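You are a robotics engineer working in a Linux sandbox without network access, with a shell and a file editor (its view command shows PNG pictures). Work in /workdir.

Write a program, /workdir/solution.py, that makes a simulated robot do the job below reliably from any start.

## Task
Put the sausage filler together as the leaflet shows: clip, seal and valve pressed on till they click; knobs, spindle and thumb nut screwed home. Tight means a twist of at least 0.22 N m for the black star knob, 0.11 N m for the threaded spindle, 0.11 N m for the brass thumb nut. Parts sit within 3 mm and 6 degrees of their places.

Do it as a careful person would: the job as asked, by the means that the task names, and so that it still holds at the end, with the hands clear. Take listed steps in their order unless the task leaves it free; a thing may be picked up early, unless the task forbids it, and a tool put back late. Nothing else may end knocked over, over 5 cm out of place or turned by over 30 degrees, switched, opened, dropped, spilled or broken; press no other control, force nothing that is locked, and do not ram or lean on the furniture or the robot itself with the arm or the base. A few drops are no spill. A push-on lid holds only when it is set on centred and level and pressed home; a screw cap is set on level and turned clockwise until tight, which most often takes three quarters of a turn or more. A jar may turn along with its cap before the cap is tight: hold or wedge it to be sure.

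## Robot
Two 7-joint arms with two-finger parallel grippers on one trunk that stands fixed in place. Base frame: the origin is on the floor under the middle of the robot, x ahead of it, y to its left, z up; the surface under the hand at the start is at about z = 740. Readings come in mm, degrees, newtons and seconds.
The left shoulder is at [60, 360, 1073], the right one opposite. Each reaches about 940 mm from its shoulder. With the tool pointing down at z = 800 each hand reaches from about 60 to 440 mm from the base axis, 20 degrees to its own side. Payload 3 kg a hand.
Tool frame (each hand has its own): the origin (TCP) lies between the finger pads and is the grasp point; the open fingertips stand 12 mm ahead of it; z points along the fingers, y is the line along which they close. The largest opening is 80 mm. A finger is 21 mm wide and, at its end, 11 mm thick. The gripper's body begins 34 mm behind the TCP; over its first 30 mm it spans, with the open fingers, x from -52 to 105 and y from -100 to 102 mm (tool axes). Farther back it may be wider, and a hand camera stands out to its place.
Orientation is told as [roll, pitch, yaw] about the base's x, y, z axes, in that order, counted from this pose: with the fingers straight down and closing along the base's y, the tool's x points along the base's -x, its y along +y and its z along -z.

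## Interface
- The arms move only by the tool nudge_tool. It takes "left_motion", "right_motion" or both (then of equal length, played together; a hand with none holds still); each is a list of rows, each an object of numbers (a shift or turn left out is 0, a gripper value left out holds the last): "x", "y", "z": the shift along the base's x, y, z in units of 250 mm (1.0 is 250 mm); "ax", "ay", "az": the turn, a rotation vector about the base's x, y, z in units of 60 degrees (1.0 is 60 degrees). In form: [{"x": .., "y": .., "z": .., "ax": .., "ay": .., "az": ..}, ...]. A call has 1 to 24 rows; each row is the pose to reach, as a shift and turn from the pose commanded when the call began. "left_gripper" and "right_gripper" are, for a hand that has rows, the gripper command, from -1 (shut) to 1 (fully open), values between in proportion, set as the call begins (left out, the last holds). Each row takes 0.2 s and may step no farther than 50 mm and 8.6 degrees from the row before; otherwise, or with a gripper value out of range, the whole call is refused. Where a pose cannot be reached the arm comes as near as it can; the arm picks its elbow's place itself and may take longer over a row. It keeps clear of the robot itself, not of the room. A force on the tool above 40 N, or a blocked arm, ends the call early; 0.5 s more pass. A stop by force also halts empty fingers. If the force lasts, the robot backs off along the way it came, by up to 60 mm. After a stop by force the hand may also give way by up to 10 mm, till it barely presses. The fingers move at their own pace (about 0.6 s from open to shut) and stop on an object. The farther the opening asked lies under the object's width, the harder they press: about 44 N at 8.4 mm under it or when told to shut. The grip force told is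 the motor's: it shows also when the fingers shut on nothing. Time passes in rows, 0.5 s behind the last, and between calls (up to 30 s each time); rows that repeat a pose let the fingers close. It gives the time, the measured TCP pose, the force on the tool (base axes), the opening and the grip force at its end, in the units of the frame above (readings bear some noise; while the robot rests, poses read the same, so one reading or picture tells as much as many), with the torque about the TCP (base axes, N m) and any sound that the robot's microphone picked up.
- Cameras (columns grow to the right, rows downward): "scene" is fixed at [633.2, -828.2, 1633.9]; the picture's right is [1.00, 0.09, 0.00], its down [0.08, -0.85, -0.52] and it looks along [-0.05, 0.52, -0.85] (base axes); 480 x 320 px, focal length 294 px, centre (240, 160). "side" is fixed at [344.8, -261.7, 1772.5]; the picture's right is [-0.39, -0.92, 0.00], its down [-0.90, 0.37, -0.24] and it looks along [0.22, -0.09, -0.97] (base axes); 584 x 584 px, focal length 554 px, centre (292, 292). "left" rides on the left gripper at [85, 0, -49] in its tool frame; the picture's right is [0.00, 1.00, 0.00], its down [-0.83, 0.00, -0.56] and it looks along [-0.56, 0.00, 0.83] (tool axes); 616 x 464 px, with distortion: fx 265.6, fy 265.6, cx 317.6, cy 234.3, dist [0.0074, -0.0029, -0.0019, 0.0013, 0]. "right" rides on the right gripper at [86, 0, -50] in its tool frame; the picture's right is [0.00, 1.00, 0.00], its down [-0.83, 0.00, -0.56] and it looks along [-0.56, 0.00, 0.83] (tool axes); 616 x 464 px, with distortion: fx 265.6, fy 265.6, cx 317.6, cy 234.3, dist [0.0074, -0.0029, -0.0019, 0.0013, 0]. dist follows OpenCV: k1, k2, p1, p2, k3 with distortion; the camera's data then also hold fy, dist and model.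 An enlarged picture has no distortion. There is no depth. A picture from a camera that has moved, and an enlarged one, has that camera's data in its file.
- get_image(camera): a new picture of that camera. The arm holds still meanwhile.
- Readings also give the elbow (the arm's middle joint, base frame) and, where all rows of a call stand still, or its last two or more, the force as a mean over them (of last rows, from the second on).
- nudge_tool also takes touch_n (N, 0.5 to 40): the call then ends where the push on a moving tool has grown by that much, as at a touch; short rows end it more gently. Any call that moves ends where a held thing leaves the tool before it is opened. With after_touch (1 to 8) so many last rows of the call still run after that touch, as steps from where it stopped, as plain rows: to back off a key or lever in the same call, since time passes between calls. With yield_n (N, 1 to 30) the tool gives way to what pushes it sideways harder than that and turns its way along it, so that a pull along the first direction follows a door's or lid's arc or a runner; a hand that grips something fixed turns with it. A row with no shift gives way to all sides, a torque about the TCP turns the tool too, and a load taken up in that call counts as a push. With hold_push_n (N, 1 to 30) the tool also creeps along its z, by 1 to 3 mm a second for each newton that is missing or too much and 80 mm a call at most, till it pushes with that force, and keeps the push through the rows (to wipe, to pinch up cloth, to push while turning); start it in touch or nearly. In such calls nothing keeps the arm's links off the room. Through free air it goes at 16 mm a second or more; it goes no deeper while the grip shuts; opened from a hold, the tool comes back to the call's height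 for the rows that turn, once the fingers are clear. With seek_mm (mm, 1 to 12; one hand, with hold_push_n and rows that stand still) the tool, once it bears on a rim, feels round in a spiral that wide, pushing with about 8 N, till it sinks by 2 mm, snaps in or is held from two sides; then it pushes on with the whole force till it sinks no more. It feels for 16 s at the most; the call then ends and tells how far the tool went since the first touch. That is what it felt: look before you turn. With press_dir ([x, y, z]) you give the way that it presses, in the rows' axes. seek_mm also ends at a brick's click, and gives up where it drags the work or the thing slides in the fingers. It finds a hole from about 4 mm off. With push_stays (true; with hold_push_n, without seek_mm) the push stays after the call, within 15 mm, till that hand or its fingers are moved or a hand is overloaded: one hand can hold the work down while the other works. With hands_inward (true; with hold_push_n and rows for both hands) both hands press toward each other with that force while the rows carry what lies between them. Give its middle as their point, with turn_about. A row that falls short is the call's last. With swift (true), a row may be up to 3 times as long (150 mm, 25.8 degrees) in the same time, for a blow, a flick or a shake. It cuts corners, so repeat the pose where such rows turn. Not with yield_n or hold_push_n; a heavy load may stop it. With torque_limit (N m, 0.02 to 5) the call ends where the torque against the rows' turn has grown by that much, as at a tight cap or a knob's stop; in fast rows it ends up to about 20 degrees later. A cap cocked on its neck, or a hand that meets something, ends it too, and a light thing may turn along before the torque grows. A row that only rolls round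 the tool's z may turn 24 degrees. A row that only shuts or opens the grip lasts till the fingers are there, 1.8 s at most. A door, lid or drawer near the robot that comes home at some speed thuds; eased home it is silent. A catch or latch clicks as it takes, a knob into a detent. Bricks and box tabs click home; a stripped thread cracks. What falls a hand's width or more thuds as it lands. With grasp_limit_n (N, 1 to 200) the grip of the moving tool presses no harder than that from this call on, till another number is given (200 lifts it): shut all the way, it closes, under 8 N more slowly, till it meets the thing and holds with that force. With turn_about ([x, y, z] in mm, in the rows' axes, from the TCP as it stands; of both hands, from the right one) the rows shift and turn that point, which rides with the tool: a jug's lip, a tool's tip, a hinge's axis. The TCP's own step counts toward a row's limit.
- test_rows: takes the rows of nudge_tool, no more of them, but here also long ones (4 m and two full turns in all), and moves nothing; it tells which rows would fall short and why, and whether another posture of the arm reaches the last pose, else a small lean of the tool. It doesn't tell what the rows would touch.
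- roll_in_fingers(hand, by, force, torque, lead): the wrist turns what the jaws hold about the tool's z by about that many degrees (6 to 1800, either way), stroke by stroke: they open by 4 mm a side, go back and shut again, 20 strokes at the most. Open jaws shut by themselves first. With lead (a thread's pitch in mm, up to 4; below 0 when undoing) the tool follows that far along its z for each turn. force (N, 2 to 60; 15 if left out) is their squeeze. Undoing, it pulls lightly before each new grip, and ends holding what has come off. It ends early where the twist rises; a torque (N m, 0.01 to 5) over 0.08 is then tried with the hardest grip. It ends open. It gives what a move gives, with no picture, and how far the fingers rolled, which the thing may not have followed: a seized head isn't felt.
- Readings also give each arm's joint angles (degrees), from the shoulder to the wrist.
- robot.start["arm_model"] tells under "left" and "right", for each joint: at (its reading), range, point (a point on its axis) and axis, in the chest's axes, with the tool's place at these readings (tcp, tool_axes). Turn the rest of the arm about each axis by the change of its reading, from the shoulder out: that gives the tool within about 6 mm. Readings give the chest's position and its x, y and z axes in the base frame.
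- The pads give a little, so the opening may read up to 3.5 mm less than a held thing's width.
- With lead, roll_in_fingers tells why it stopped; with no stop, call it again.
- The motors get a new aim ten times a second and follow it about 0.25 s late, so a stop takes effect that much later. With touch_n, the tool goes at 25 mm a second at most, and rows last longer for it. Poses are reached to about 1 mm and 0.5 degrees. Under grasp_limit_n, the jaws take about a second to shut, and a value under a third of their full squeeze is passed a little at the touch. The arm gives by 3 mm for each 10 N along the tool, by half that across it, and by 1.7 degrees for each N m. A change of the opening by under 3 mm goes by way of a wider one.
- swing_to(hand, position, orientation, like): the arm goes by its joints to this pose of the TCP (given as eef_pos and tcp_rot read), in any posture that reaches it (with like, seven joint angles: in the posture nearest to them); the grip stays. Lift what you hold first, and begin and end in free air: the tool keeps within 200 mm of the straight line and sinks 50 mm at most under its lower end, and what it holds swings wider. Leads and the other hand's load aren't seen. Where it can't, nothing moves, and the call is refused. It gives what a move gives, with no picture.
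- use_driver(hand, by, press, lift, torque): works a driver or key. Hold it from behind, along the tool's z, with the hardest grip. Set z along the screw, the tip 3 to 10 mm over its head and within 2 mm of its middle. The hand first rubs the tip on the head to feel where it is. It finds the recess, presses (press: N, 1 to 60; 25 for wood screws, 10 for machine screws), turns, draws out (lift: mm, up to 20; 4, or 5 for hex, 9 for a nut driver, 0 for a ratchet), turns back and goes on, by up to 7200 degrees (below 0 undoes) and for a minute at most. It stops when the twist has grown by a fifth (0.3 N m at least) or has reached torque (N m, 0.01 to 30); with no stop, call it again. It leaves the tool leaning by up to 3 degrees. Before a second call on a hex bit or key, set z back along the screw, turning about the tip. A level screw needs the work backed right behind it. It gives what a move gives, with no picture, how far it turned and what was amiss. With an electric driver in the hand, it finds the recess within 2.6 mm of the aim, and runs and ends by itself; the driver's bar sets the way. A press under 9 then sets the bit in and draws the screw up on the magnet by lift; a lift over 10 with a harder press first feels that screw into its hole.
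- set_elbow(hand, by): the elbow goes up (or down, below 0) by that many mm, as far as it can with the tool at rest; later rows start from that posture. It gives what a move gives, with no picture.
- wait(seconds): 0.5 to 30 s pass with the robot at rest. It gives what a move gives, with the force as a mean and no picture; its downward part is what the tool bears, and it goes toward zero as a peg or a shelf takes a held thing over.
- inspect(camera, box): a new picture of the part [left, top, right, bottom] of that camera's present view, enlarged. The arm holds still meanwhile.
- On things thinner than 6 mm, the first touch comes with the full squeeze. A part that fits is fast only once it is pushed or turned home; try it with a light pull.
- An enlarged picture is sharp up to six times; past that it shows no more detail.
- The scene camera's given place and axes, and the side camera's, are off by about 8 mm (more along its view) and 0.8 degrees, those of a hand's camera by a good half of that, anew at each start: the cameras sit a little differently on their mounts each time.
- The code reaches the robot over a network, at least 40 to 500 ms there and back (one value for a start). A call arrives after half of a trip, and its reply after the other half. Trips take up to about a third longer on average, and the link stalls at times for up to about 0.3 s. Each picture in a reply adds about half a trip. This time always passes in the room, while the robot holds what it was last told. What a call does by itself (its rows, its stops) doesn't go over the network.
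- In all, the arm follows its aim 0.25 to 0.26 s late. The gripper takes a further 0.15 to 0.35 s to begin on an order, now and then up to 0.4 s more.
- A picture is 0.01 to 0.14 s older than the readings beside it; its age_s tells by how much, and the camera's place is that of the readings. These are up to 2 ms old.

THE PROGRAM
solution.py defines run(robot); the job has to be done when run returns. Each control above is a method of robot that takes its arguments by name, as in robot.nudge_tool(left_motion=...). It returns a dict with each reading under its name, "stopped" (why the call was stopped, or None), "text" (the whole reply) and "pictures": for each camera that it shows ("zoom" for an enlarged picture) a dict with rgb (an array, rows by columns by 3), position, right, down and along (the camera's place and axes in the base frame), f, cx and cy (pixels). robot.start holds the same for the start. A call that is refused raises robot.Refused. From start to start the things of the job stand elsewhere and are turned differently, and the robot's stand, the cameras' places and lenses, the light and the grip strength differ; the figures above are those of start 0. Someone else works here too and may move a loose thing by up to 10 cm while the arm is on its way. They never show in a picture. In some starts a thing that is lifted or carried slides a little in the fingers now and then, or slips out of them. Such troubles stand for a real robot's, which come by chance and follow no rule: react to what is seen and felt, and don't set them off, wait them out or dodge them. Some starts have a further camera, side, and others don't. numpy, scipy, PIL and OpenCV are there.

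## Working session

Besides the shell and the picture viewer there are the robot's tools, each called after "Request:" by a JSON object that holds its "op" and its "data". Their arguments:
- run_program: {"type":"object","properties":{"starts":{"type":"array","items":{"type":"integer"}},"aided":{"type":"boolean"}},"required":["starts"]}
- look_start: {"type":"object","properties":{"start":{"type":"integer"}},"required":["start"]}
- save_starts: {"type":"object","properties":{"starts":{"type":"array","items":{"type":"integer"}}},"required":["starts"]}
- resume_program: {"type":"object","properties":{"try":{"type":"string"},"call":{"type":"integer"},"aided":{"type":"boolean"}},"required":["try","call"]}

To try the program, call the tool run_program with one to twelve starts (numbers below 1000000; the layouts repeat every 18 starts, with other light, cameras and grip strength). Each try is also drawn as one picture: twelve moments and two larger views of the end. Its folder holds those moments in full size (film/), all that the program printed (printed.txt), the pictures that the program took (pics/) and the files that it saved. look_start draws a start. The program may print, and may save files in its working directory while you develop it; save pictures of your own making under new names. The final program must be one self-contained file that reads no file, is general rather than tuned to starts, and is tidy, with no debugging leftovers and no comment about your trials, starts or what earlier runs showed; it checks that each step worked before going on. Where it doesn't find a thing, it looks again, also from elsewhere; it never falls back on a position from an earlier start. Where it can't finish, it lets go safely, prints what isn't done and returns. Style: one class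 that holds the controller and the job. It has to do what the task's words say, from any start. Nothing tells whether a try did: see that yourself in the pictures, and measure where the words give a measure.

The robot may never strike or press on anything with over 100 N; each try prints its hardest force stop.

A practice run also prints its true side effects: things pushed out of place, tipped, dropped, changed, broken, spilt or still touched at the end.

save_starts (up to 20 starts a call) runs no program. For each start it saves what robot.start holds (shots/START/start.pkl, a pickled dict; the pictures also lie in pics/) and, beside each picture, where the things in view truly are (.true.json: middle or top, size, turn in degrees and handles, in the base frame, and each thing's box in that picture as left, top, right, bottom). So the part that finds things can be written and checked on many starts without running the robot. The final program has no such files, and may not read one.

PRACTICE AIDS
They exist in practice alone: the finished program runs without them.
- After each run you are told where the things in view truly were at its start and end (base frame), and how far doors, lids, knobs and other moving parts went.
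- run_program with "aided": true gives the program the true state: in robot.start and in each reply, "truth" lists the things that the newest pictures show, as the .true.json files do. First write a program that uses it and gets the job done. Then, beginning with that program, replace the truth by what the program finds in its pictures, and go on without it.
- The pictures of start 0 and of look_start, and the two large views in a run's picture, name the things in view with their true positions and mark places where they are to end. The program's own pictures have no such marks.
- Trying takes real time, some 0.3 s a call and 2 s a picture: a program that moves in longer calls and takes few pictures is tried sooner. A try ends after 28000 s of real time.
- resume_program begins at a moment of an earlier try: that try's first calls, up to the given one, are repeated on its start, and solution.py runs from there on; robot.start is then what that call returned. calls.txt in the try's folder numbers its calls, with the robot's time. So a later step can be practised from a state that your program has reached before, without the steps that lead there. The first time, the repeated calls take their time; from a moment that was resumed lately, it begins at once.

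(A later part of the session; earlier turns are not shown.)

Request:
{"op": "run_program", "data": {"starts": [1022,1023,1024,1025,1026,1027,1028,1029,1030,1031,1032,1033], "aided": true}}

```text
start 1022: the program ran to its end; ended at 1460 s after 735 calls; force stops 0; side effects: none; picture: runs/045_start1022/film.png
truly, at the start (base frame, mm): green filler base middle [712.0, -148.0, 819.0], turned 92.0 degrees; filled steel barrel middle [719.0, 72.0, 790.0], turned 150.0 degrees; white nozzle middle [573.0, -148.0, 754.0], turned 63.0 degrees; white piston middle [527.0, 146.0, 760.0], turned -177.0 degrees; green bridge bar middle [693.0, -321.0, 747.0], turned 159.0 degrees; crank middle [592.0, -15.0, 762.0], turned 62.0 degrees; red nozzle clip middle [610.0, -423.0, 764.0], turned 64.0 degrees; orange seal ring middle [484.0, 5.0, 744.0], turned 111.0 degrees; blue air valve middle [689.0, -422.0, 781.0], turned -92.0 degrees; black star knob middle [518.0, -559.0, 753.0], turned 29.0 degrees; black star knob middle [514.0, -355.0, 753.0], turned -39.0 degrees; threaded spindle middle [741.0, -424.0, 803.0], turned -92.0 degrees; brass thumb nut middle [725.0, -524.0, 751.0], turned -131.0 degrees; three-armed crown middle [503.0, 285.0, 749.0], turned -90.0 degrees; black crown knob middle [598.0, 315.0, 753.0], turned -90.0 degrees; spindle block middle [719.0, -423.0, 757.0], turned -92.0 degrees
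truly, at the end (base frame, mm): green filler base middle [642.0, -121.0, 819.0], turned 42.0 degrees; filled steel barrel middle [654.0, -134.0, 810.0], turned 41.0 degrees; white nozzle middle [708.0, -196.0, 781.0], turned -153.0 degrees; white piston middle [646.0, -124.0, 850.0], turned -18.0 degrees; green bridge bar middle [646.0, -125.0, 881.0], turned -138.0 degrees; crank middle [669.0, -103.0, 988.0], turned 43.0 degrees; red nozzle clip middle [689.0, -174.0, 792.0], turned -139.0 degrees; orange seal ring middle [646.0, -124.0, 841.0], turned 139.0 degrees; blue air valve middle [667.0, -131.0, 852.0], turned -79.0 degrees; black star knob middle [590.0, -175.0, 901.0], turned 77.0 degrees; black star knob middle [701.0, -75.0, 901.0], turned 76.0 degrees; threaded spindle middle [646.0, -125.0, 929.0], turned 43.0 degrees; brass thumb nut middle [646.0, -125.0, 989.0], turned -104.0 degrees; blue dripping dish middle [90.0, -673.0, 754.0], turned -180.0 degrees; rotisserie middle [-60.0, -838.0, 807.0], turned -180.0 degrees
The filler is put together.

start 1023: the program ran to its end; ended at 1538 s after 726 calls; force stops 0; side effects: none; picture: runs/045_start1023/film.png
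truly, at the start (base frame, mm): green filler base middle [679.0, -178.0, 819.0], turned 2.0 degrees; filled steel barrel middle [729.0, 60.0, 790.0], turned -146.0 degrees; white nozzle middle [438.0, -214.0, 754.0], turned 95.0 degrees; white piston middle [520.0, 95.0, 760.0], turned -87.0 degrees; green bridge bar middle [617.0, -488.0, 747.0], turned 97.0 degrees; crank middle [496.0, -244.0, 762.0], turned 86.0 degrees; red nozzle clip middle [437.0, 60.0, 764.0], turned -19.0 degrees; orange seal ring middle [499.0, -76.0, 744.0], turned -67.0 degrees; blue air valve middle [691.0, -461.0, 781.0], turned -80.0 degrees; black star knob middle [472.0, -532.0, 753.0], turned 140.0 degrees; black star knob middle [755.0, -317.0, 753.0], turned -53.0 degrees; threaded spindle middle [742.0, -452.0, 803.0], turned -80.0 degrees; brass thumb nut middle [630.0, -359.0, 751.0], turned 52.0 degrees; three-armed crown middle [503.0, 285.0, 749.0], turned -90.0 degrees; black crown knob middle [598.0, 315.0, 753.0], turned -90.0 degrees; spindle block middle [720.0, -455.0, 757.0], turned -80.0 degrees
truly, at the end (base frame, mm): green filler base middle [679.0, -178.0, 819.0], turned 2.0 degrees; filled steel barrel middle [680.0, -196.0, 810.0], turned 1.0 degrees; white nozzle middle [682.0, -278.0, 781.0], turned 49.0 degrees; white piston middle [680.0, -183.0, 850.0], turned -59.0 degrees; green bridge bar middle [679.0, -183.0, 881.0], turned 2.0 degrees; crank middle [711.0, -181.0, 988.0], turned 2.0 degrees; red nozzle clip middle [681.0, -249.0, 792.0], turned 1.0 degrees; orange seal ring middle [680.0, -183.0, 841.0], turned -52.0 degrees; blue air valve middle [692.0, -202.0, 852.0], turned -103.0 degrees; black star knob middle [605.0, -186.0, 901.0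], turned -83.0 degrees; black star knob middle [754.0, -181.0, 901.0], turned -82.0 degrees; threaded spindle middle [679.0, -183.0, 929.0], turned -177.0 degrees; brass thumb nut middle [679.0, -183.0, 989.0], turned -156.0 degrees; blue dripping dish middle [90.0, -673.0, 754.0], turned -180.0 degrees; rotisserie middle [-60.0, -838.0, 807.0], turned -180.0 degrees; steel skewer middle [478.0, 495.0, 823.0], turned -90.0 degrees
Trying again, since the nut is not where it was.
The filler is put together.

start 1024: the program ran to its end; ended at 1948 s after 837 calls; force stops 0; side effects: none; picture: runs/045_start1024/film.png
truly, at the start (base frame, mm): green filler base middle [822.0, -309.0, 819.0], turned 21.0 degrees; filled steel barrel middle [837.0, -61.0, 790.0], turned 104.0 degrees; white nozzle middle [584.0, -214.0, 754.0], turned 99.0 degrees; white piston middle [683.0, 147.0, 760.0], turned 90.0 degrees; green bridge bar middle [666.0, -409.0, 747.0], turned -90.0 degrees; crank middle [549.0, -542.0, 762.0], turned -80.0 degrees; red nozzle clip middle [775.0, -179.0, 764.0], turned 24.0 degrees; orange seal ring middle [644.0, 27.0, 744.0], turned 145.0 degrees; blue air valve middle [843.0, -476.0, 781.0], turned -61.0 degrees; black star knob middle [599.0, -385.0, 753.0], turned -147.0 degrees; black star knob middle [573.0, -455.0, 753.0], turned 19.0 degrees; threaded spindle middle [888.0, -450.0, 803.0], turned -61.0 degrees; brass thumb nut middle [667.0, -117.0, 751.0], turned -154.0 degrees; black crown knob middle [698.0, 315.0, 753.0], turned -90.0 degrees; three-armed crown middle [603.0, 285.0, 749.0], turned -90.0 degrees; steel skewer middle [578.0, 405.0, 823.0], turned -90.0 degrees
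truly, at the end (base frame, mm): green filler base middle [768.0, -286.0, 819.0], turned -77.0 degrees; filled steel barrel middle [751.0, -289.0, 810.0], turned -77.0 degrees; white nozzle middle [671.0, -307.0, 781.0], turned -62.0 degrees; white piston middle [764.0, -286.0, 850.0], turned -137.0 degrees; green bridge bar middle [762.0, -288.0, 881.0], turned -77.0 degrees; crank middle [769.0, -319.0, 988.0], turned -77.0 degrees; red nozzle clip middle [699.0, -301.0, 792.0], turned -77.0 degrees; orange seal ring middle [764.0, -286.0, 841.0], turned 157.0 degrees; blue air valve middle [747.0, -302.0, 852.0], turned 118.0 degrees; black star knob middle [779.0, -360.0, 901.0], turned -107.0 degrees; black star knob middle [746.0, -214.0, 901.0], turned 77.0 degrees; threaded spindle middle [762.0, -288.0, 929.0], turned -77.0 degrees; brass thumb nut middle [762.0, -288.0, 989.0], turned -10.0 degrees; blue dripping dish middle [190.0, -673.0, 754.0], turned -180.0 degrees; rotisserie middle [40.0, -838.0, 807.0], turned -180.0 degrees; spit fork middle [29.0, -713.0, 753.0], turned -180.0 degrees
Trying again, since the bridge slipped out of the fingers.
The filler is put together.

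start 1025: the program ran to its end; ended at 2035 s after 924 calls; force stops 1, the hardest at 40 N; side effects: none; picture: runs/045_start1025/film.png
truly, at the start (base frame, mm): green filler base middle [732.0, -251.0, 819.0], turned -115.0 degrees; filled steel barrel middle [716.0, 66.0, 790.0], turned -65.0 degrees; white nozzle middle [457.0, -73.0, 754.0], turned 103.0 degrees; white piston middle [578.0, 131.0, 760.0], turned 122.0 degrees; green bridge bar middle [594.0, -288.0, 747.0], turned -91.0 degrees; crank middle [479.0, -241.0, 762.0], turned -153.0 degrees; red nozzle clip middle [443.0, -360.0, 764.0], turned -163.0 degrees; orange seal ring middle [574.0, -36.0, 744.0], turned 127.0 degrees; blue air valve middle [593.0, -467.0, 781.0], turned -86.0 degrees; black star knob middle [645.0, -611.0, 753.0], turned 29.0 degrees; black star knob middle [519.0, -442.0, 753.0], turned -112.0 degrees; threaded spindle middle [645.0, -463.0, 803.0], turned -86.0 degrees; brass thumb nut middle [678.0, -93.0, 751.0], turned 53.0 degrees; spindle block middle [623.0, -465.0, 757.0], turned -86.0 degrees; three-armed crown middle [503.0, 285.0, 749.0], turned -90.0 degrees
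truly, at the end (base frame, mm): green filler base middle [732.0, -251.0, 819.0], turned -116.0 degrees; filled steel barrel middle [716.0, -244.0, 810.0], turned -115.0 degrees; white nozzle middle [642.0, -209.0, 781.0], turned 63.0 degrees; white piston middle [727.0, -250.0, 850.0], turned -176.0 degrees; green bridge bar middle [727.0, -249.0, 881.0], turned -115.0 degrees; crank middle [713.0, -278.0, 988.0], turned -116.0 degrees; red nozzle clip middle [668.0, -221.0, 792.0], turned 64.0 degrees; orange seal ring middle [727.0, -250.0, 841.0], turned -154.0 degrees; blue air valve middle [704.0, -252.0, 852.0], turned 138.0 degrees; black star knob middle [759.0, -181.0, 901.0], turned 41.0 degrees; black star knob middle [695.0, -316.0, 901.0], turned 37.0 degrees; threaded spindle middle [727.0, -249.0, 929.0], turned 154.0 degrees; brass thumb nut middle [727.0, -249.0, 989.0], turned 147.0 degrees; blue dripping dish middle [90.0, -673.0, 754.0], turned -180.0 degrees; rotisserie middle [-60.0, -838.0, 807.0], turned -180.0 degrees; steel skewer middle [478.0, 495.0, 823.0], turned -90.0 degrees
Trying again, since the bridge is not where it was.
Trying again, since the hand met something.
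Trying again, since the barrel is not to be seen in its place.
Trying again, since the barrel slipped out of the fingers.
Trying again, since the nozzle slipped out of the fingers.
Trying again, since the knob 2 slipped out of the fingers.
The filler is put together.

start 1026: the program ran to its end; ended at 1644 s after 747 calls; force stops 0; side effects: none; picture: runs/045_start1026/film.png
truly, at the start (base frame, mm): green filler base middle [733.0, -249.0, 819.0], turned 123.0 degrees; filled steel barrel middle [674.0, 1.0, 790.0], turned 55.0 degrees; white nozzle middle [459.0, -122.0, 754.0], turned 86.0 degrees; white piston middle [543.0, -32.0, 760.0], turned 107.0 degrees; green bridge bar middle [566.0, -485.0, 747.0], turned -94.0 degrees; crank middle [565.0, -130.0, 762.0], turned 148.0 degrees; red nozzle clip middle [651.0, -690.0, 764.0], turned 53.0 degrees; orange seal ring middle [527.0, -239.0, 744.0], turned -3.0 degrees; blue air valve middle [699.0, -477.0, 781.0], turned -73.0 degrees; black star knob middle [478.0, -369.0, 753.0], turned 171.0 degrees; black star knob middle [475.0, -437.0, 753.0], turned 156.0 degrees; threaded spindle middle [749.0, -462.0, 803.0], turned -73.0 degrees; brass thumb nut middle [636.0, -548.0, 751.0], turned -14.0 degrees; three-armed crown middle [503.0, 185.0, 749.0], turned -90.0 degrees; black crown knob middle [598.0, 215.0, 753.0], turned -90.0 degrees; steel skewer middle [478.0, 305.0, 823.0], turned -90.0 degrees
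truly, at the end (base frame, mm): green filler base middle [692.0, -343.0, 819.0], turned -168.0 degrees; filled steel barrel middle [688.0, -324.0, 810.0], turned -169.0 degrees; white nozzle middle [672.0, -244.0, 781.0], turned -2.0 degrees; white piston middle [692.0, -336.0, 850.0], turned 128.0 degrees; green bridge bar middle [691.0, -338.0, 881.0], turned -168.0 degrees; crank middle [661.0, -346.0, 988.0], turned -167.0 degrees; red nozzle clip middle [678.0, -272.0, 792.0], turned 11.0 degrees; orange seal ring middle [692.0, -336.0, 841.0], turned -56.0 degrees; blue air valve middle [678.0, -318.0, 852.0], turned 39.0 degrees; black star knob middle [764.0, -322.0, 901.0], turned -71.0 degrees; black star knob middle [618.0, -354.0, 901.0], turned -133.0 degrees; threaded spindle middle [691.0, -338.0, 929.0], turned 13.0 degrees; brass thumb nut middle [691.0, -338.0, 989.0], turned 86.0 degrees; blue dripping dish middle [90.0, -773.0, 754.0], turned -180.0 degrees
Trying again, since the barrel is not where it was.
The filler is put together.

start 1027: the program ran to its end; ended at 1931 s after 851 calls; force stops 0; side effects: none; picture: runs/045_start1027/film.png
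truly, at the start (base frame, mm): green filler base middle [653.0, -188.0, 819.0], turned -90.0 degrees; filled steel barrel middle [652.0, -5.0, 790.0], turned 91.0 degrees; white nozzle middle [438.0, -302.0, 754.0], turned 113.0 degrees; white piston middle [464.0, -33.0, 760.0], turned -129.0 degrees; green bridge bar middle [702.0, -555.0, 747.0], turned 34.0 degrees; crank middle [511.0, -166.0, 762.0], turned -69.0 degrees; red nozzle clip middle [533.0, -286.0, 764.0], turned -115.0 degrees; orange seal ring middle [668.0, 155.0, 744.0], turned 148.0 degrees; blue air valve middle [559.0, -390.0, 781.0], turned -67.0 degrees; black star knob middle [431.0, -401.0, 753.0], turned 155.0 degrees; black star knob middle [768.0, -433.0, 753.0], turned -156.0 degrees; threaded spindle middle [607.0, -370.0, 803.0], turned -67.0 degrees; brass thumb nut middle [567.0, -524.0, 751.0], turned -103.0 degrees; three-armed crown middle [453.0, 235.0, 749.0], turned -90.0 degrees; spindle block middle [587.0, -378.0, 757.0], turned -67.0 degrees; black crown knob middle [548.0, 265.0, 753.0], turned -90.0 degrees
truly, at the end (base frame, mm): green filler base middle [653.0, -188.0, 819.0], turned -90.0 degrees; filled steel barrel middle [637.0, -188.0, 810.0], turned -90.0 degrees; white nozzle middle [555.0, -188.0, 781.0], turned 76.0 degrees; white piston middle [650.0, -187.0, 850.0], turned -151.0 degrees; green bridge bar middle [648.0, -187.0, 881.0], turned 90.0 degrees; crank middle [649.0, -219.0, 988.0], turned -89.0 degrees; red nozzle clip middle [584.0, -188.0, 792.0], turned -90.0 degrees; orange seal ring middle [650.0, -187.0, 841.0], turned 176.0 degrees; blue air valve middle [630.0, -198.0, 852.0], turned 163.0 degrees; black star knob middle [648.0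, -263.0, 901.0], turned -50.0 degrees; black star knob middle [648.0, -113.0, 901.0], turned -58.0 degrees; threaded spindle middle [648.0, -187.0, 929.0], turned 1.0 degrees; brass thumb nut middle [648.0, -187.0, 989.0], turned 90.0 degrees; blue dripping dish middle [40.0, -723.0, 754.0], turned -180.0 degrees
Trying again, since the clip has slid too far in the fingers.
The filler is put together.

start 1028: the program ran to its end; ended at 1671 s after 785 calls; force stops 0; side effects: none; picture: runs/045_start1028/film.png
truly, at the start (base frame, mm): green filler base middle [768.0, -214.0, 819.0], turned 6.0 degrees; filled steel barrel middle [547.0, 134.0, 790.0], turned 124.0 degrees; white nozzle middle [509.0, -75.0, 754.0], turned 60.0 degrees; white piston middle [788.0, 48.0, 760.0], turned 144.0 degrees; green bridge bar middle [615.0, -445.0, 747.0], turned -104.0 degrees; crank middle [512.0, -293.0, 762.0], turned -104.0 degrees; red nozzle clip middle [600.0, -208.0, 764.0], turned -31.0 degrees; orange seal ring middle [618.0, -38.0, 744.0], turned -31.0 degrees; blue air valve middle [816.0, -390.0, 781.0], turned -100.0 degrees; black star knob middle [641.0, -592.0, 753.0], turned 145.0 degrees; black star knob middle [709.0, -394.0, 753.0], turned 158.0 degrees; threaded spindle middle [867.0, -399.0, 803.0], turned -100.0 degrees; brass thumb nut middle [810.0, -496.0, 751.0], turned -141.0 degrees; three-armed crown middle [553.0, 285.0, 749.0], turned -90.0 degrees; black crown knob middle [648.0, 315.0, 753.0], turned -90.0 degrees; steel skewer middle [528.0, 405.0, 823.0], turned -90.0 degrees
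truly, at the end (base frame, mm): green filler base middle [755.0, -212.0, 819.0], turned -26.0 degrees; filled steel barrel middle [748.0, -229.0, 810.0], turned -27.0 degrees; white nozzle middle [711.0, -303.0, 781.0], turned 138.0 degrees; white piston middle [754.0, -218.0, 850.0], turned -87.0 degrees; green bridge bar middle [753.0, -217.0, 881.0], turned -26.0 degrees; crank middle [782.0, -230.0, 988.0], turned -25.0 degrees; red nozzle clip middle [724.0, -277.0, 792.0], turned -27.0 degrees; orange seal ring middle [754.0, -218.0, 841.0], turned -30.0 degrees; blue air valve middle [756.0, -241.0, 852.0], turned -131.0 degrees; black star knob middle [685.0, -185.0, 901.0], turned -109.0 degrees; black star knob middle [820.0, -250.0, 901.0], turned -110.0 degrees; threaded spindle middle [753.0, -217.0, 929.0], turned 65.0 degrees; brass thumb nut middle [753.0, -217.0, 989.0], turned -78.0 degrees; blue dripping dish middle [140.0, -673.0, 754.0], turned -180.0 degrees; rotisserie middle [-10.0, -838.0, 807.0], turned -180.0 degrees
Trying again, since the clip is not where it was.
The filler is put together.

start 1029: the program ran to its end; ended at 1691 s after 762 calls; force stops 0; side effects: none; picture: runs/045_start1029/film.png
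truly, at the start (base frame, mm): green filler base middle [671.0, 47.0, 819.0], turned -104.0 degrees; filled steel barrel middle [516.0, -242.0, 790.0], turned 128.0 degrees; white nozzle middle [397.0, -234.0, 754.0], turned 90.0 degrees; white piston middle [422.0, 152.0, 760.0], turned -160.0 degrees; green bridge bar middle [449.0, -462.0, 747.0], turned 174.0 degrees; crank middle [673.0, -483.0, 762.0], turned 168.0 degrees; red nozzle clip middle [499.0, -353.0, 764.0], turned 170.0 degrees; orange seal ring middle [467.0, 37.0, 744.0], turned 48.0 degrees; blue air valve middle [592.0, -394.0, 781.0], turned -103.0 degrees; black star knob middle [477.0, -121.0, 753.0], turned 94.0 degrees; black star knob middle [628.0, -315.0, 753.0], turned -177.0 degrees; threaded spindle middle [643.0, -405.0, 803.0], turned -103.0 degrees; brass thumb nut middle [664.0, -238.0, 751.0], turned -7.0 degrees; black crown knob middle [548.0, 315.0, 753.0], turned -90.0 degrees; spindle block middle [621.0, -400.0, 757.0], turned -103.0 degrees; three-armed crown middle [453.0, 285.0, 749.0], turned -90.0 degrees
truly, at the end (base frame, mm): green filler base middle [671.0, 46.0, 819.0], turned -104.0 degrees; filled steel barrel middle [655.0, 51.0, 810.0], turned -104.0 degrees; white nozzle middle [575.0, 70.0, 781.0], turned 19.0 degrees; white piston middle [668.0, 48.0, 850.0], turned -163.0 degrees; green bridge bar middle [666.0, 48.0, 881.0], turned -104.0 degrees; crank middle [660.0, 17.0, 988.0], turned -103.0 degrees; red nozzle clip middle [603.0, 63.0, 792.0], turned -104.0 degrees; orange seal ring middle [668.0, 48.0, 841.0], turned 64.0 degrees; blue air valve middle [646.0, 42.0, 852.0], turned 105.0 degrees; black star knob middle [685.0, 120.0,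 901.0], turned 170.0 degrees; black star knob middle [647.0, -25.0, 901.0], turned 48.0 degrees; threaded spindle middle [666.0, 48.0, 929.0], turned 167.0 degrees; brass thumb nut middle [666.0, 48.0, 989.0], turned -58.0 degrees; blue dripping dish middle [40.0, -673.0, 754.0], turned -180.0 degrees
Trying again, since the piston slipped out of the fingers.
The filler is put together.

start 1030: the program ran to its end; ended at 1756 s after 757 calls; force stops 0; side effects: none; picture: runs/045_start1030/film.png
truly, at the start (base frame, mm): green filler base middle [655.0, -136.0, 819.0], turned -92.0 degrees; filled steel barrel middle [626.0, 86.0, 790.0], turned -161.0 degrees; white nozzle middle [480.0, -177.0, 754.0], turned 98.0 degrees; white piston middle [357.0, 84.0, 760.0], turned -1.0 degrees; green bridge bar middle [378.0, -417.0, 747.0], turned -114.0 degrees; crank middle [598.0, -563.0, 762.0], turned -27.0 degrees; red nozzle clip middle [719.0, -334.0, 764.0], turned 108.0 degrees; orange seal ring middle [460.0, 133.0, 744.0], turned 25.0 degrees; blue air valve middle [522.0, -314.0, 781.0], turned -108.0 degrees; black star knob middle [426.0, -73.0, 753.0], turned -1.0 degrees; black star knob middle [518.0, -53.0, 753.0], turned -99.0 degrees; threaded spindle middle [571.0, -331.0, 803.0], turned -108.0 degrees; brass thumb nut middle [405.0, -256.0, 751.0], turned -111.0 degrees; spindle block middle [551.0, -324.0, 757.0], turned -108.0 degrees; black crown knob middle [498.0, 315.0, 753.0], turned -90.0 degrees; three-armed crown middle [403.0, 285.0, 749.0], turned -90.0 degrees
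truly, at the end (base frame, mm): green filler base middle [655.0, -136.0, 819.0], turned -92.0 degrees; filled steel barrel middle [638.0, -134.0, 810.0], turned -91.0 degrees; white nozzle middle [556.0, -132.0, 781.0], turned -78.0 degrees; white piston middle [650.0, -135.0, 850.0], turned -153.0 degrees; green bridge bar middle [650.0, -135.0, 881.0], turned -92.0 degrees; crank middle [650.0, -166.0, 988.0], turned -91.0 degrees; red nozzle clip middle [585.0, -133.0, 792.0], turned 89.0 degrees; orange seal ring middle [650.0, -135.0, 841.0], turned 23.0 degrees; blue air valve middle [630.0, -145.0, 852.0], turned 148.0 degrees; black star knob middle [652.0, -60.0, 901.0], turned -179.0 degrees; black star knob middle [647.0, -210.0, 901.0], turned 122.0 degrees; threaded spindle middle [650.0, -135.0, 929.0], turned -1.0 degrees; brass thumb nut middle [650.0, -135.0, 989.0], turned -43.0 degrees; steel skewer middle [378.0, 495.0, 823.0], turned -90.0 degrees
Trying again, since not in sight where it was: nut.
The filler is put together.

start 1031: the program ran to its end; ended at 2091 s after 898 calls; force stops 0; side effects: none; picture: runs/045_start1031/film.png
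truly, at the start (base frame, mm): green filler base middle [725.0, -126.0, 819.0], turned 84.0 degrees; filled steel barrel middle [766.0, 104.0, 790.0], turned 92.0 degrees; white nozzle middle [435.0, -149.0, 754.0], turned 88.0 degrees; white piston middle [580.0, 132.0, 760.0], turned -86.0 degrees; green bridge bar middle [714.0, -533.0, 747.0], turned -81.0 degrees; crank middle [596.0, -294.0, 762.0], turned 89.0 degrees; red nozzle clip middle [687.0, -317.0, 764.0], turned 5.0 degrees; orange seal ring middle [558.0, -15.0, 744.0], turned 16.0 degrees; blue air valve middle [747.0, -316.0, 781.0], turned -77.0 degrees; black star knob middle [520.0, -178.0, 753.0], turned -6.0 degrees; black star knob middle [475.0, -605.0, 753.0], turned -19.0 degrees; threaded spindle middle [798.0, -304.0, 803.0], turned -77.0 degrees; brass thumb nut middle [500.0, -406.0, 751.0], turned -6.0 degrees; three-armed crown middle [503.0, 285.0, 749.0], turned -90.0 degrees; black crown knob middle [598.0, 315.0, 753.0], turned -90.0 degrees; steel skewer middle [478.0, 405.0, 823.0], turned -90.0 degrees
truly, at the end (base frame, mm): green filler base middle [677.0, -111.0, 819.0], turned 52.0 degrees; filled steel barrel middle [691.0, -123.0, 810.0], turned 52.0 degrees; white nozzle middle [755.0, -174.0, 781.0], turned -144.0 degrees; white piston middle [681.0, -116.0, 850.0], turned -7.0 degrees; green bridge bar middle [682.0, -115.0, 881.0], turned -128.0 degrees; crank middle [701.0, -90.0, 988.0], turned 53.0 degrees; red nozzle clip middle [732.0, -156.0, 792.0], turned 52.0 degrees; orange seal ring middle [681.0, -116.0, 841.0], turned 70.0 degrees; blue air valve middle [704.0, -118.0, 852.0], turned -53.0 degrees; black star knob middle [728.0, -56.0, 901.0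], turned -33.0 degrees; black star knob middle [635.0, -174.0, 901.0], turned 86.0 degrees; threaded spindle middle [682.0, -115.0, 929.0], turned 143.0 degrees; brass thumb nut middle [682.0, -115.0, 989.0], turned 161.0 degrees; blue dripping dish middle [90.0, -673.0, 754.0], turned -180.0 degrees; rotisserie middle [-60.0, -838.0, 807.0], turned -180.0 degrees
Trying again, since the clip is not where it was.
Trying again, since the piston slipped out of the fingers.
Trying again, since the knob 2 slipped out of the fingers.
The filler is put together.

start 1032: the program ran to its end; ended at 1571 s after 756 calls; force stops 0; side effects: none; picture: runs/045_start1032/film.png
truly, at the start (base frame, mm): green filler base middle [608.0, -280.0, 819.0], turned -18.0 degrees; filled steel barrel middle [616.0, -43.0, 790.0], turned 160.0 degrees; white nozzle middle [404.0, -184.0, 754.0], turned 81.0 degrees; white piston middle [701.0, 205.0, 760.0], turned -172.0 degrees; green bridge bar middle [661.0, -554.0, 747.0], turned -137.0 degrees; crank middle [386.0, -310.0, 762.0], turned 34.0 degrees; red nozzle clip middle [511.0, -9.0, 764.0], turned -91.0 degrees; orange seal ring middle [468.0, 151.0, 744.0], turned -160.0 degrees; blue air valve middle [568.0, -430.0, 781.0], turned -86.0 degrees; black star knob middle [513.0, -103.0, 753.0], turned -56.0 degrees; black star knob middle [400.0, -501.0, 753.0], turned -98.0 degrees; threaded spindle middle [620.0, -427.0, 803.0], turned -86.0 degrees; brass thumb nut middle [406.0, -414.0, 751.0], turned -75.0 degrees; spindle block middle [598.0, -428.0, 757.0], turned -86.0 degrees; black crown knob middle [498.0, 315.0, 753.0], turned -90.0 degrees; sausage filler leaflet middle [838.0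, -120.0, 873.0], turned -89.0 degrees
truly, at the end (base frame, mm): green filler base middle [556.0, -212.0, 819.0], turned 31.0 degrees; filled steel barrel middle [565.0, -227.0, 810.0], turned 30.0 degrees; white nozzle middle [607.0, -298.0, 781.0], turned 62.0 degrees; white piston middle [559.0, -215.0, 850.0], turned -30.0 degrees; green bridge bar middle [559.0, -217.0, 881.0], turned -149.0 degrees; crank middle [586.0, -200.0, 988.0], turned 31.0 degrees; red nozzle clip middle [592.0, -273.0, 792.0], turned -149.0 degrees; orange seal ring middle [559.0, -215.0, 841.0], turned 156.0 degrees; blue air valve middle [579.0, -226.0, 852.0], turned -74.0 degrees; black star knob middle [495.0, -256.0, 901.0], turned 65.0 degrees; black star knob middle [623.0, -178.0, 901.0], turned 127.0 degrees; threaded spindle middle [559.0, -217.0, 929.0], turned 121.0 degrees; brass thumb nut middle [559.0, -217.0, 989.0], turned 54.0 degrees; carrot round middle [395.0, 725.0, 761.0], turned -53.0 degrees; squash round middle [395.0, 650.0, 761.0], turned -90.0 degrees; steel skewer middle [378.0, 495.0, 823.0], turned -90.0 degrees
The filler is put together.

start 1033: the program ran to its end; ended at 1819 s after 917 calls; force stops 0; side effects: none; picture: runs/045_start1033/film.png
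truly, at the start (base frame, mm): green filler base middle [675.0, -225.0, 819.0], turned -90.0 degrees; filled steel barrel middle [703.0, 25.0, 790.0], turned 4.0 degrees; white nozzle middle [421.0, -156.0, 754.0], turned 110.0 degrees; white piston middle [502.0, 88.0, 760.0], turned 149.0 degrees; green bridge bar middle [492.0, -372.0, 747.0], turned -74.0 degrees; crank middle [604.0, -63.0, 762.0], turned -106.0 degrees; red nozzle clip middle [524.0, -220.0, 764.0], turned -41.0 degrees; orange seal ring middle [460.0, -27.0, 744.0], turned -10.0 degrees; blue air valve middle [644.0, -441.0, 781.0], turned -104.0 degrees; black star knob middle [399.0, -507.0, 753.0], turned 161.0 degrees; black star knob middle [570.0, -328.0, 753.0], turned -69.0 degrees; threaded spindle middle [694.0, -454.0, 803.0], turned -104.0 degrees; brass thumb nut middle [394.0, -309.0, 751.0], turned -32.0 degrees; spindle block middle [673.0, -448.0, 757.0], turned -104.0 degrees; sausage filler leaflet middle [898.0, -226.0, 873.0], turned -89.0 degrees; black crown knob middle [548.0, 265.0, 753.0], turned -90.0 degrees
truly, at the end (base frame, mm): 
Trying again, since the clip slipped out of the fingers.
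Trying again, since the bridge slipped out of the fingers.
Trying again, since the bridge slipped out of the fingers.
Trying again, since not in sight where it was: knob 1.
Trying again, since the arm falls short.
Trying again, since the arm falls short.
Trying again, since the arm falls short.
Trying again, since the arm falls short.
Trying again, since the arm falls short.
Trying again, since the arm falls short.
Giving up, since the arm falls short. Not done: bridge, knob 1, knob 2, spindle, crank, nut
```

```bash
cd /workdir; sed -n '/===== bridge/,$p' runs/045_start1033/log.txt | grep -vE "filler base|side base" | sed -E 's/^\[([0-9]+) [0-9]+s\]/\1/; s/\[ +/[/g; s/ +/ /g' | cut -c1-210 | head -75
```

```text
343 ===== bridge real 1406s
344 pick bridge right w32.5 twist -117 lean 0
348 #51 measure bridge [492.4 -372.2 740. ] q0.78 err [0.4 -0.2 0. ] yaw 0.3 tilt 0.0/0 
354 !!!!! TROUBLE the bridge slipped out of the fingers
355 [491.9 -372. 791.2] w 0.1 F [1. -0.6 0.5] {'touch_n': 15} stopped in row 3 (right hand): the held thing left the tool
355 SEARCH bridge
373 #52 examine bridge [492.1 -371.4 740. ] q0.36 err [-0.9 -0.4 -0. ] yaw 0.1 tilt 0.0/0 [492.7 -370.9 745.8] True
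373 ===== bridge real 1541s
374 pick bridge right w32.5 twist -116 lean 0
379 #53 measure bridge [492.1 -371.9 740. ] q0.79 err [-0.9 -0.9 -0. ] yaw -0.2 tilt 0.0/0 
387 #54 load1 bridge [492.4 -370.9 771.7] q0.88 err [0.4 1. 0.7] yaw -0.0 tilt 0.4/0 slid [0.5 0. -0.1] [-0. 0.3 -0.1]
389 [647.1 -241.5 943.3] w 0.0 F [-0.1 0. -0.1] {} stopped in row 20 (right hand): the held thing left the tool
389 !!!!! TROUBLE the bridge slipped out of the fingers
399 #57 review bridge [668.5 -225.1 874. ] q0.31 err [119.5 33.9 100. ] yaw -3.6 tilt 0.0/157 off None
401 SEARCH bridge
416 #58 examine bridge [647. -242.1 929.2] q0.20 err [98. 16.9 155.2] yaw -3.6 tilt 0.2/157 [677.5 -314.9] False
426 #59 examine bridge [548.1 -261.7 787.7] q0.50 err [-0.1 -0. 0.2] yaw 0.3 tilt 156.8/157 [542.4 -255. ] True
426 ===== bridge real 1860s
427 pick nut right w24.1 twist -38 lean 0
431 #60 measure nut [393.9 -308.5 740. ] q0.94 err [-0.1 0.5 0. ] yaw 0.0 tilt 0.0/0 
439 #61 load1 nut [394.6 -308.1 772.1] q1.00 err [0.7 -0.1 1.1] yaw 0.0 tilt 0.2/0 slid [-0.7 0. 0. ] [0. 0. 0.]
439 set down [475. -425. 740.]
442 #62 load1 nut [475. -424.9 764.5] q0.99 err [0.1 0.1 0.5] yaw 0.0 tilt 0.2/0 slid [-0.1 -0. 0. ] [0. 0.3 0. ]
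444 [475.5 -427.1 762.4] w 23.2 F [-0.1 -0.6 0.8] {'touch_n': 5} stopped in row 6 TOUCH
447 #63 measure nut [475.3 -425.6 740. ] q0.91 err [-0.7 0.4 -0. ] yaw 0.0 tilt 0.0/0 
448 pick nut right w24.1 twist -21 lean 0
452 !!!!! TROUBLE not in sight where it was: knob 1
453 SEARCH knob 1
463 knob? [580.9 -422.4] False [0.68, 0.67]
467 knob? [342.3 -225.7] False [0.2, 0.2]
479 #64 examine knob 1 [588.9 -408.9 757.2] q0.51 err [-0.2 -0.4 0.2] yaw -11.6 tilt 90.0/90 [562.5 -418.8] True
479 ===== bridge real 2126s
479 SHOVE bridge right [548.1 -261.7 787.7]
490 SEARCH bridge
508 #65 examine bridge [535.1 -155.8 754. ] q0.35 err [-0.9 0.2 -0. ] yaw -31.0 tilt 180.0/180 [535.7 -156.4 745.8] True
508 shoved True [535.1 -155.8 754. ] 180.0
508 SHOVE bridge right [535.1 -155.8 754. ]
517 [542.7 -121.7 759.3] w 0.0 F [-0.4 0.8 -0.4] {'touch_n': 6} stopped in row 5 TOUCH
519 SEARCH bridge
538 #66 examine bridge [535.6 -157.7 754. ] q0.31 [535.5 -157.3 745.8] True
538 shoved True [535.6 -157.7 754. ] 180.0
538 SHOVE bridge right [535.6 -157.7 754. ]
546 [543.4 -126.6 759.1] w 0.1 F [-0.1 0.8 0.6] {'touch_n': 6} stopped in row 5 TOUCH
548 SEARCH bridge
567 #67 examine bridge [535.3 -162.8 754. ] q0.35 err [0.3 0.2 0. ] yaw 61.0 tilt 180.0/180 [535. -162.8 745.8] True
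567 shoved True [535.3 -162.8 754. ] 180.0
567 SHOVE bridge right [535.3 -162.8 754. ]
575 [531.9 -166.7 757.9] w 0.0 F [-0.2 0.9 0. ] {'touch_n': 6} stopped in row 16 TOUCH
577 SEARCH bridge
596 #68 examine bridge [518.1 -200.8 754. ] q0.37 [517.8 -200.9 745.8] True
596 shoved True [518.1 -200.8 754. ] 179.99999914622634
601 pick bridge left w20 twist -59 lean 12
603 [459.2 -121.4 1134.3] w 79.9 F [0. 0.1 -0.6] {'left_gripper': 1.0} left hand out of reach, approached as far as the arm can: row 1 (row 1: the arm would meet the other arm; short by 28.0 mm and 0.0 degrees)
604 [459.7 -122.2 1133.1] w 79.9 F [0.6 0.2 0.6] {} left hand out of reach, approached as far as the arm can: row 1 (row 1: the arm would meet the other arm; short by 12.0 mm and 0.0 degrees)
606 [479. -147.2 1133.2] w 79.9 F [0.1 -0.3 -1.3] {'left_gripper': 1.0} left hand out of reach, approached as far as the arm can: row 8 (row 8: the arm would meet the other arm; short by 8.0 mm and 10.0 degrees
607 [479. -147.2 1133.3] w 79.9 F [0.3 -0.9 0. ] {} left hand out of reach, approached as far as the arm can: row 1 (row 1: the arm would meet the other arm; short by 13.0 mm and 2.0 degrees)
609 [478.9 -148.4 1133.6] w 79.9 F [0. 0.4 0.4] {'left_gripper': 1.0} left hand out of reach, approached as far as the arm can: row 1 (row 1: the arm would meet the other arm; short by 3.0 mm and 6.0 degrees)
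610 [479.1 -148.4 1133.8] w 79.9 F [0.5 -0.9 1. ] {} left hand out of reach, approached as far as the arm can: row 1 (row 1: the arm would meet the other arm; short by 12.0 mm and 7.0 degrees)
612 [479.1 -148.4 1133.7] w 79.9 F [-1. 0.3 -0.1] {'left_gripper': 1.0} left hand out of reach, approached as far as the arm can: row 1 (row 1: the arm would meet the other arm; short by 1.0 mm and 7.0 degrees)
613 [479.1 -148.4 1133.7] w 79.9 F [0.5 -0.8 -0.1] {'left_gripper': 1.0} left hand out of reach, approached as far as the arm can: row 1 (row 1: the arm would meet the other arm; short by 1.0 mm and 7.0 degrees
614 [479.1 -148.4 1133.7] w 79.9 F [0.1 0.2 -0.5] {'left_gripper': 1.0} left hand out of reach, approached as far as the arm can: row 1 (row 1: the arm would meet the other arm; short by 2.0 mm and 7.0 degrees)
615 [479.1 -148.4 1133.7] w 79.9 F [0. -0.6 0.5] {'left_gripper': 1.0} left hand out of reach, approached as far as the arm can: row 1 (row 1: the arm would meet the other arm; short by 1.0 mm and 7.0 degrees)
616 [479.1 -148.4 1133.7] w 79.9 F [0.5 -0.8 -0.8] {'left_gripper': 1.0} left hand out of reach, approached as far as the arm can: row 1 (row 1: the arm would meet the other arm; short by 1.0 mm and 7.0 degrees
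617 [479.1 -148.4 1133.7] w 79.9 F [0.3 -0.1 -0.5] {'left_gripper': 1.0} left hand out of reach, approached as far as the arm can: row 1 (row 1: the arm would meet the other arm; short by 2.0 mm and 7.0 degrees
618 [483.5 -155.9 1082.9] w 79.9 F [-0.3 1.4 -0.7] {} left hand out of reach, approached as far as the arm can: row 7 (row 7: the arm would meet the other arm; short by 10.0 mm and 8.0 degrees)
620 [489.6 -164.5 1081.4] w 79.9 F [-0.3 -1. 0.5] {'left_gripper': 1.0} left hand out of reach, approached as far as the arm can: row 8 (row 8: the arm would meet the other arm; short by 2.0 mm and 9.0 degrees)
621 [489.6 -164.5 1081.5] w 79.9 F [0.1 -0.7 -0.3] {'left_gripper': 1.0} left hand out of reach, approached as far as the arm can: row 1 (row 1: the arm would meet the other arm; short by 2.0 mm and 7.0 degrees
622 [489.6 -164.5 1081.5] w 79.9 F [0.3 0.4 0.2] {'left_gripper': 1.0} left hand out of reach, approached as far as the arm can: row 1 (row 1: the arm would meet the other arm; short by 2.0 mm and 7.0 degrees)
623 [489.6 -164.5 1081.5] w 79.9 F [0.2 -0.4 -0.5] {'left_gripper': 1.0} left hand out of reach, approached as far as the arm can: row 1 (row 1: the arm would meet the other arm; short by 2.0 mm and 7.0 degrees
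624 [489.6 -164.5 1081.5] w 79.9 F [-0.4 -0.2 0. ] {'left_gripper': 1.0} left hand out of reach, approached as far as the arm can: row 1 (row 1: the arm would meet the other arm; short by 2.0 mm and 7.0 degrees
625 [489.6 -164.5 1081.5] w 79.9 F [-0.4 -0.3 -0.8] {'left_gripper': 1.0} left hand out of reach, approached as far as the arm can: row 1 (row 1: the arm would meet the other arm; short by 2.0 mm and 7.0 degree
626 [507.9 -188.4 1017.9] w 79.9 F [-0.2 0.8 0.7] {} left hand out of reach, approached as far as the arm can: row 11 (row 11: the arm would meet the other arm; short by 6.0 mm and 7.0 degrees)
627 calibrated [83.3 -12.4 -50.5] table 740.0 0.69 
628 [496. -201.6 1018. ] w 40.1 F [-0.3 0.2 -0.8] {'left_gripper': 0.0} left hand out of reach, approached as far as the arm can: row 12 (row 12: the arm would meet the other arm; short by 1.0 mm and 4.0 degree
629 [491. -203.2 1016.9] w 40.1 F [-0.7 1.3 0.5] {'left_gripper': 0.0} left hand out of reach, approached as far as the arm can: row 3 (row 3: the arm would meet the other arm; short by 1.0 mm and 7.0 degrees)
```

```bash
cd /workdir; sed -n '/===== barrel/,/===== nozzle/p' runs/045_start1025/log.txt | grep -vE "filler base|side base" | sed -E 's/^\[([0-9]+) [0-9]+s\]/\1/; s/\[ +/[/g; s/ +/ /g' | cut -c1-210 | head -60
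```

```text
34 ===== barrel real 365s
35 pick bridge right w26 twist 20 lean 0
40 #1 measure bridge [594. -288.8 740. ] q0.79 err [-0. -0.8 -0. ] yaw 0.7 tilt 0.0/0 
46 #2 load1 bridge [597. -285.6 777.3] q0.80 err [-7.2 0.9 5.2] yaw 5.7 tilt 4.4/0 slid [-2.8 -0.3 -0. ] [-0. -4.4 0.7]
46 set down [550. -750. 740.]
50 #3 load1 bridge [549.5 -752. 765.7] q0.67 err [-4.5 1.9 7.7] yaw 5.2 tilt 0.2/6 slid [-0.3 0. -0. ] [-0.1 -0.1 0.5]
52 [546.2 -826.9 754.7] w 27.1 F [0.5 -0.2 0.6] {'touch_n': 5} stopped in row 8 TOUCH
55 #4 measure bridge [550. -750. 740.] q0.67 err [-8. 1. 0.] yaw 7.6 tilt 0.0/0 
55 !!!!! TROUBLE the bridge is not where it was
56 SEARCH bridge
74 #5 examine bridge [557.5 -750.8 740. ] q0.25 err [-0.5 0.2 0. ] yaw 0.5 tilt 0.0/0 [557.9 -751. 745.8] True
74 ===== barrel real 584s
80 #6 study barrel [726.8 71.2 740. ] q0.89 err [-1. -0.3 0. ] yaw -0.2 tilt 0.0/0 
81 pick barrel right w3.6 twist 37 lean 0
86 #7 measure barrel [727.8 71.3 740. ] q0.91 err [0.1 -0.1 0. ] yaw -0.2 tilt 0.0/0 
90 [694. 55. 856.7] w 6.1 F [-0.8 0.3 -0.8] {} stopped in row 5 (right hand): the force on the tool passed its limit at 40 N (the readings are from after the stop)
90 !!!!! TROUBLE the hand met something
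91 ===== barrel real 652s
104 #10 load2 barrel [726.4 -248.2 789.2] q0.29 err [0.7 -306.6 49.2] yaw -50.1 tilt 0.0/0 slid [0. 0. 0.] [0. 0. 0.]
109 push True [0.2 -0.2 -4.7]
115 #13 review barrel [727.7 -248.4 760. ] q0.26 err [2. -306.8 20. ] yaw -50.1 tilt 0.0/0 off None
115 !!!!! TROUBLE the barrel is not to be seen in its place
127 #16 review barrel [727.4 -249.5 760. ] q0.20 err [1.7 -308. 20. ] yaw -50.3 tilt 0.0/0 off None
129 SEARCH barrel
147 #17 examine barrel [725.8 68.9 740. ] q0.26 err [-0.1 -0.5 0. ] yaw -0.5 tilt 0.0/0 [720.6 67.3 788. ] True
147 ===== barrel real 926s
152 #18 study barrel [726.1 69.4 740. ] q0.89 err [0.3 -0.1 0. ] yaw 0.2 tilt 0.0/0 
153 pick barrel right w3.6 twist 37 lean 0
158 #19 measure barrel [726.1 68.2 740. ] q0.89 err [0.4 -1.3 0. ] yaw 0.2 tilt 0.0/0 
164 !!!!! TROUBLE the barrel slipped out of the fingers
165 [690.7 50.4 864.5] w 0.1 F [0.4 -0.6 -0.1] {'touch_n': 15} stopped in row 1 (right hand): the held thing left the tool
165 SEARCH barrel
183 #20 examine barrel [724.7 65.7 740. ] q0.27 err [-0.1 0.3 0. ] yaw 0.7 tilt 0.0/0 [720.1 63.7 788. ] True
183 ===== barrel real 1151s
188 #21 study barrel [724.8 64.5 740. ] q0.86 err [-0.1 -0.8 0. ] yaw 0.3 tilt 0.0/0 
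189 pick barrel right w3.6 twist 36 lean 0
194 #22 measure barrel [725.8 67.1 740. ] q0.91 err [0.9 1.8 0. ] yaw 0.3 tilt 0.0/0 
202 #23 load1 barrel [725.2 67.4 771.5] q0.98 err [1.6 0.8 0.5] yaw -0.9 tilt 0.2/1 slid [0.8 0.1 -0.2] [0. -0.1 -1.8]
216 #26 load2 barrel [726.9 -249.6 789.5] q0.86 err [0.2 -0.2 1.5] yaw 0.0 tilt 0.2/1 slid [0.3 0. -0.8] [-0.2 -0.1 -0.3]
220 [692.8 -232.2 851.4] w 3.4 F [0.4 0.1 -5.2] {'touch_n': 3} stopped in row 18 TOUCH
220 push True [0. -0.2 1.1]
226 #29 review barrel [727.3 -250. 760. ] q0.84 err [0.5 -0.4 0. ] yaw -0.2 tilt 0.0/0 off 0.6
234 #30 study barrel [727.3 -250. 760. ] q0.85 err [0.5 -0.5 0. ] yaw 0.3 tilt 0.0/0 
234 ===== nozzle real 1362s
```

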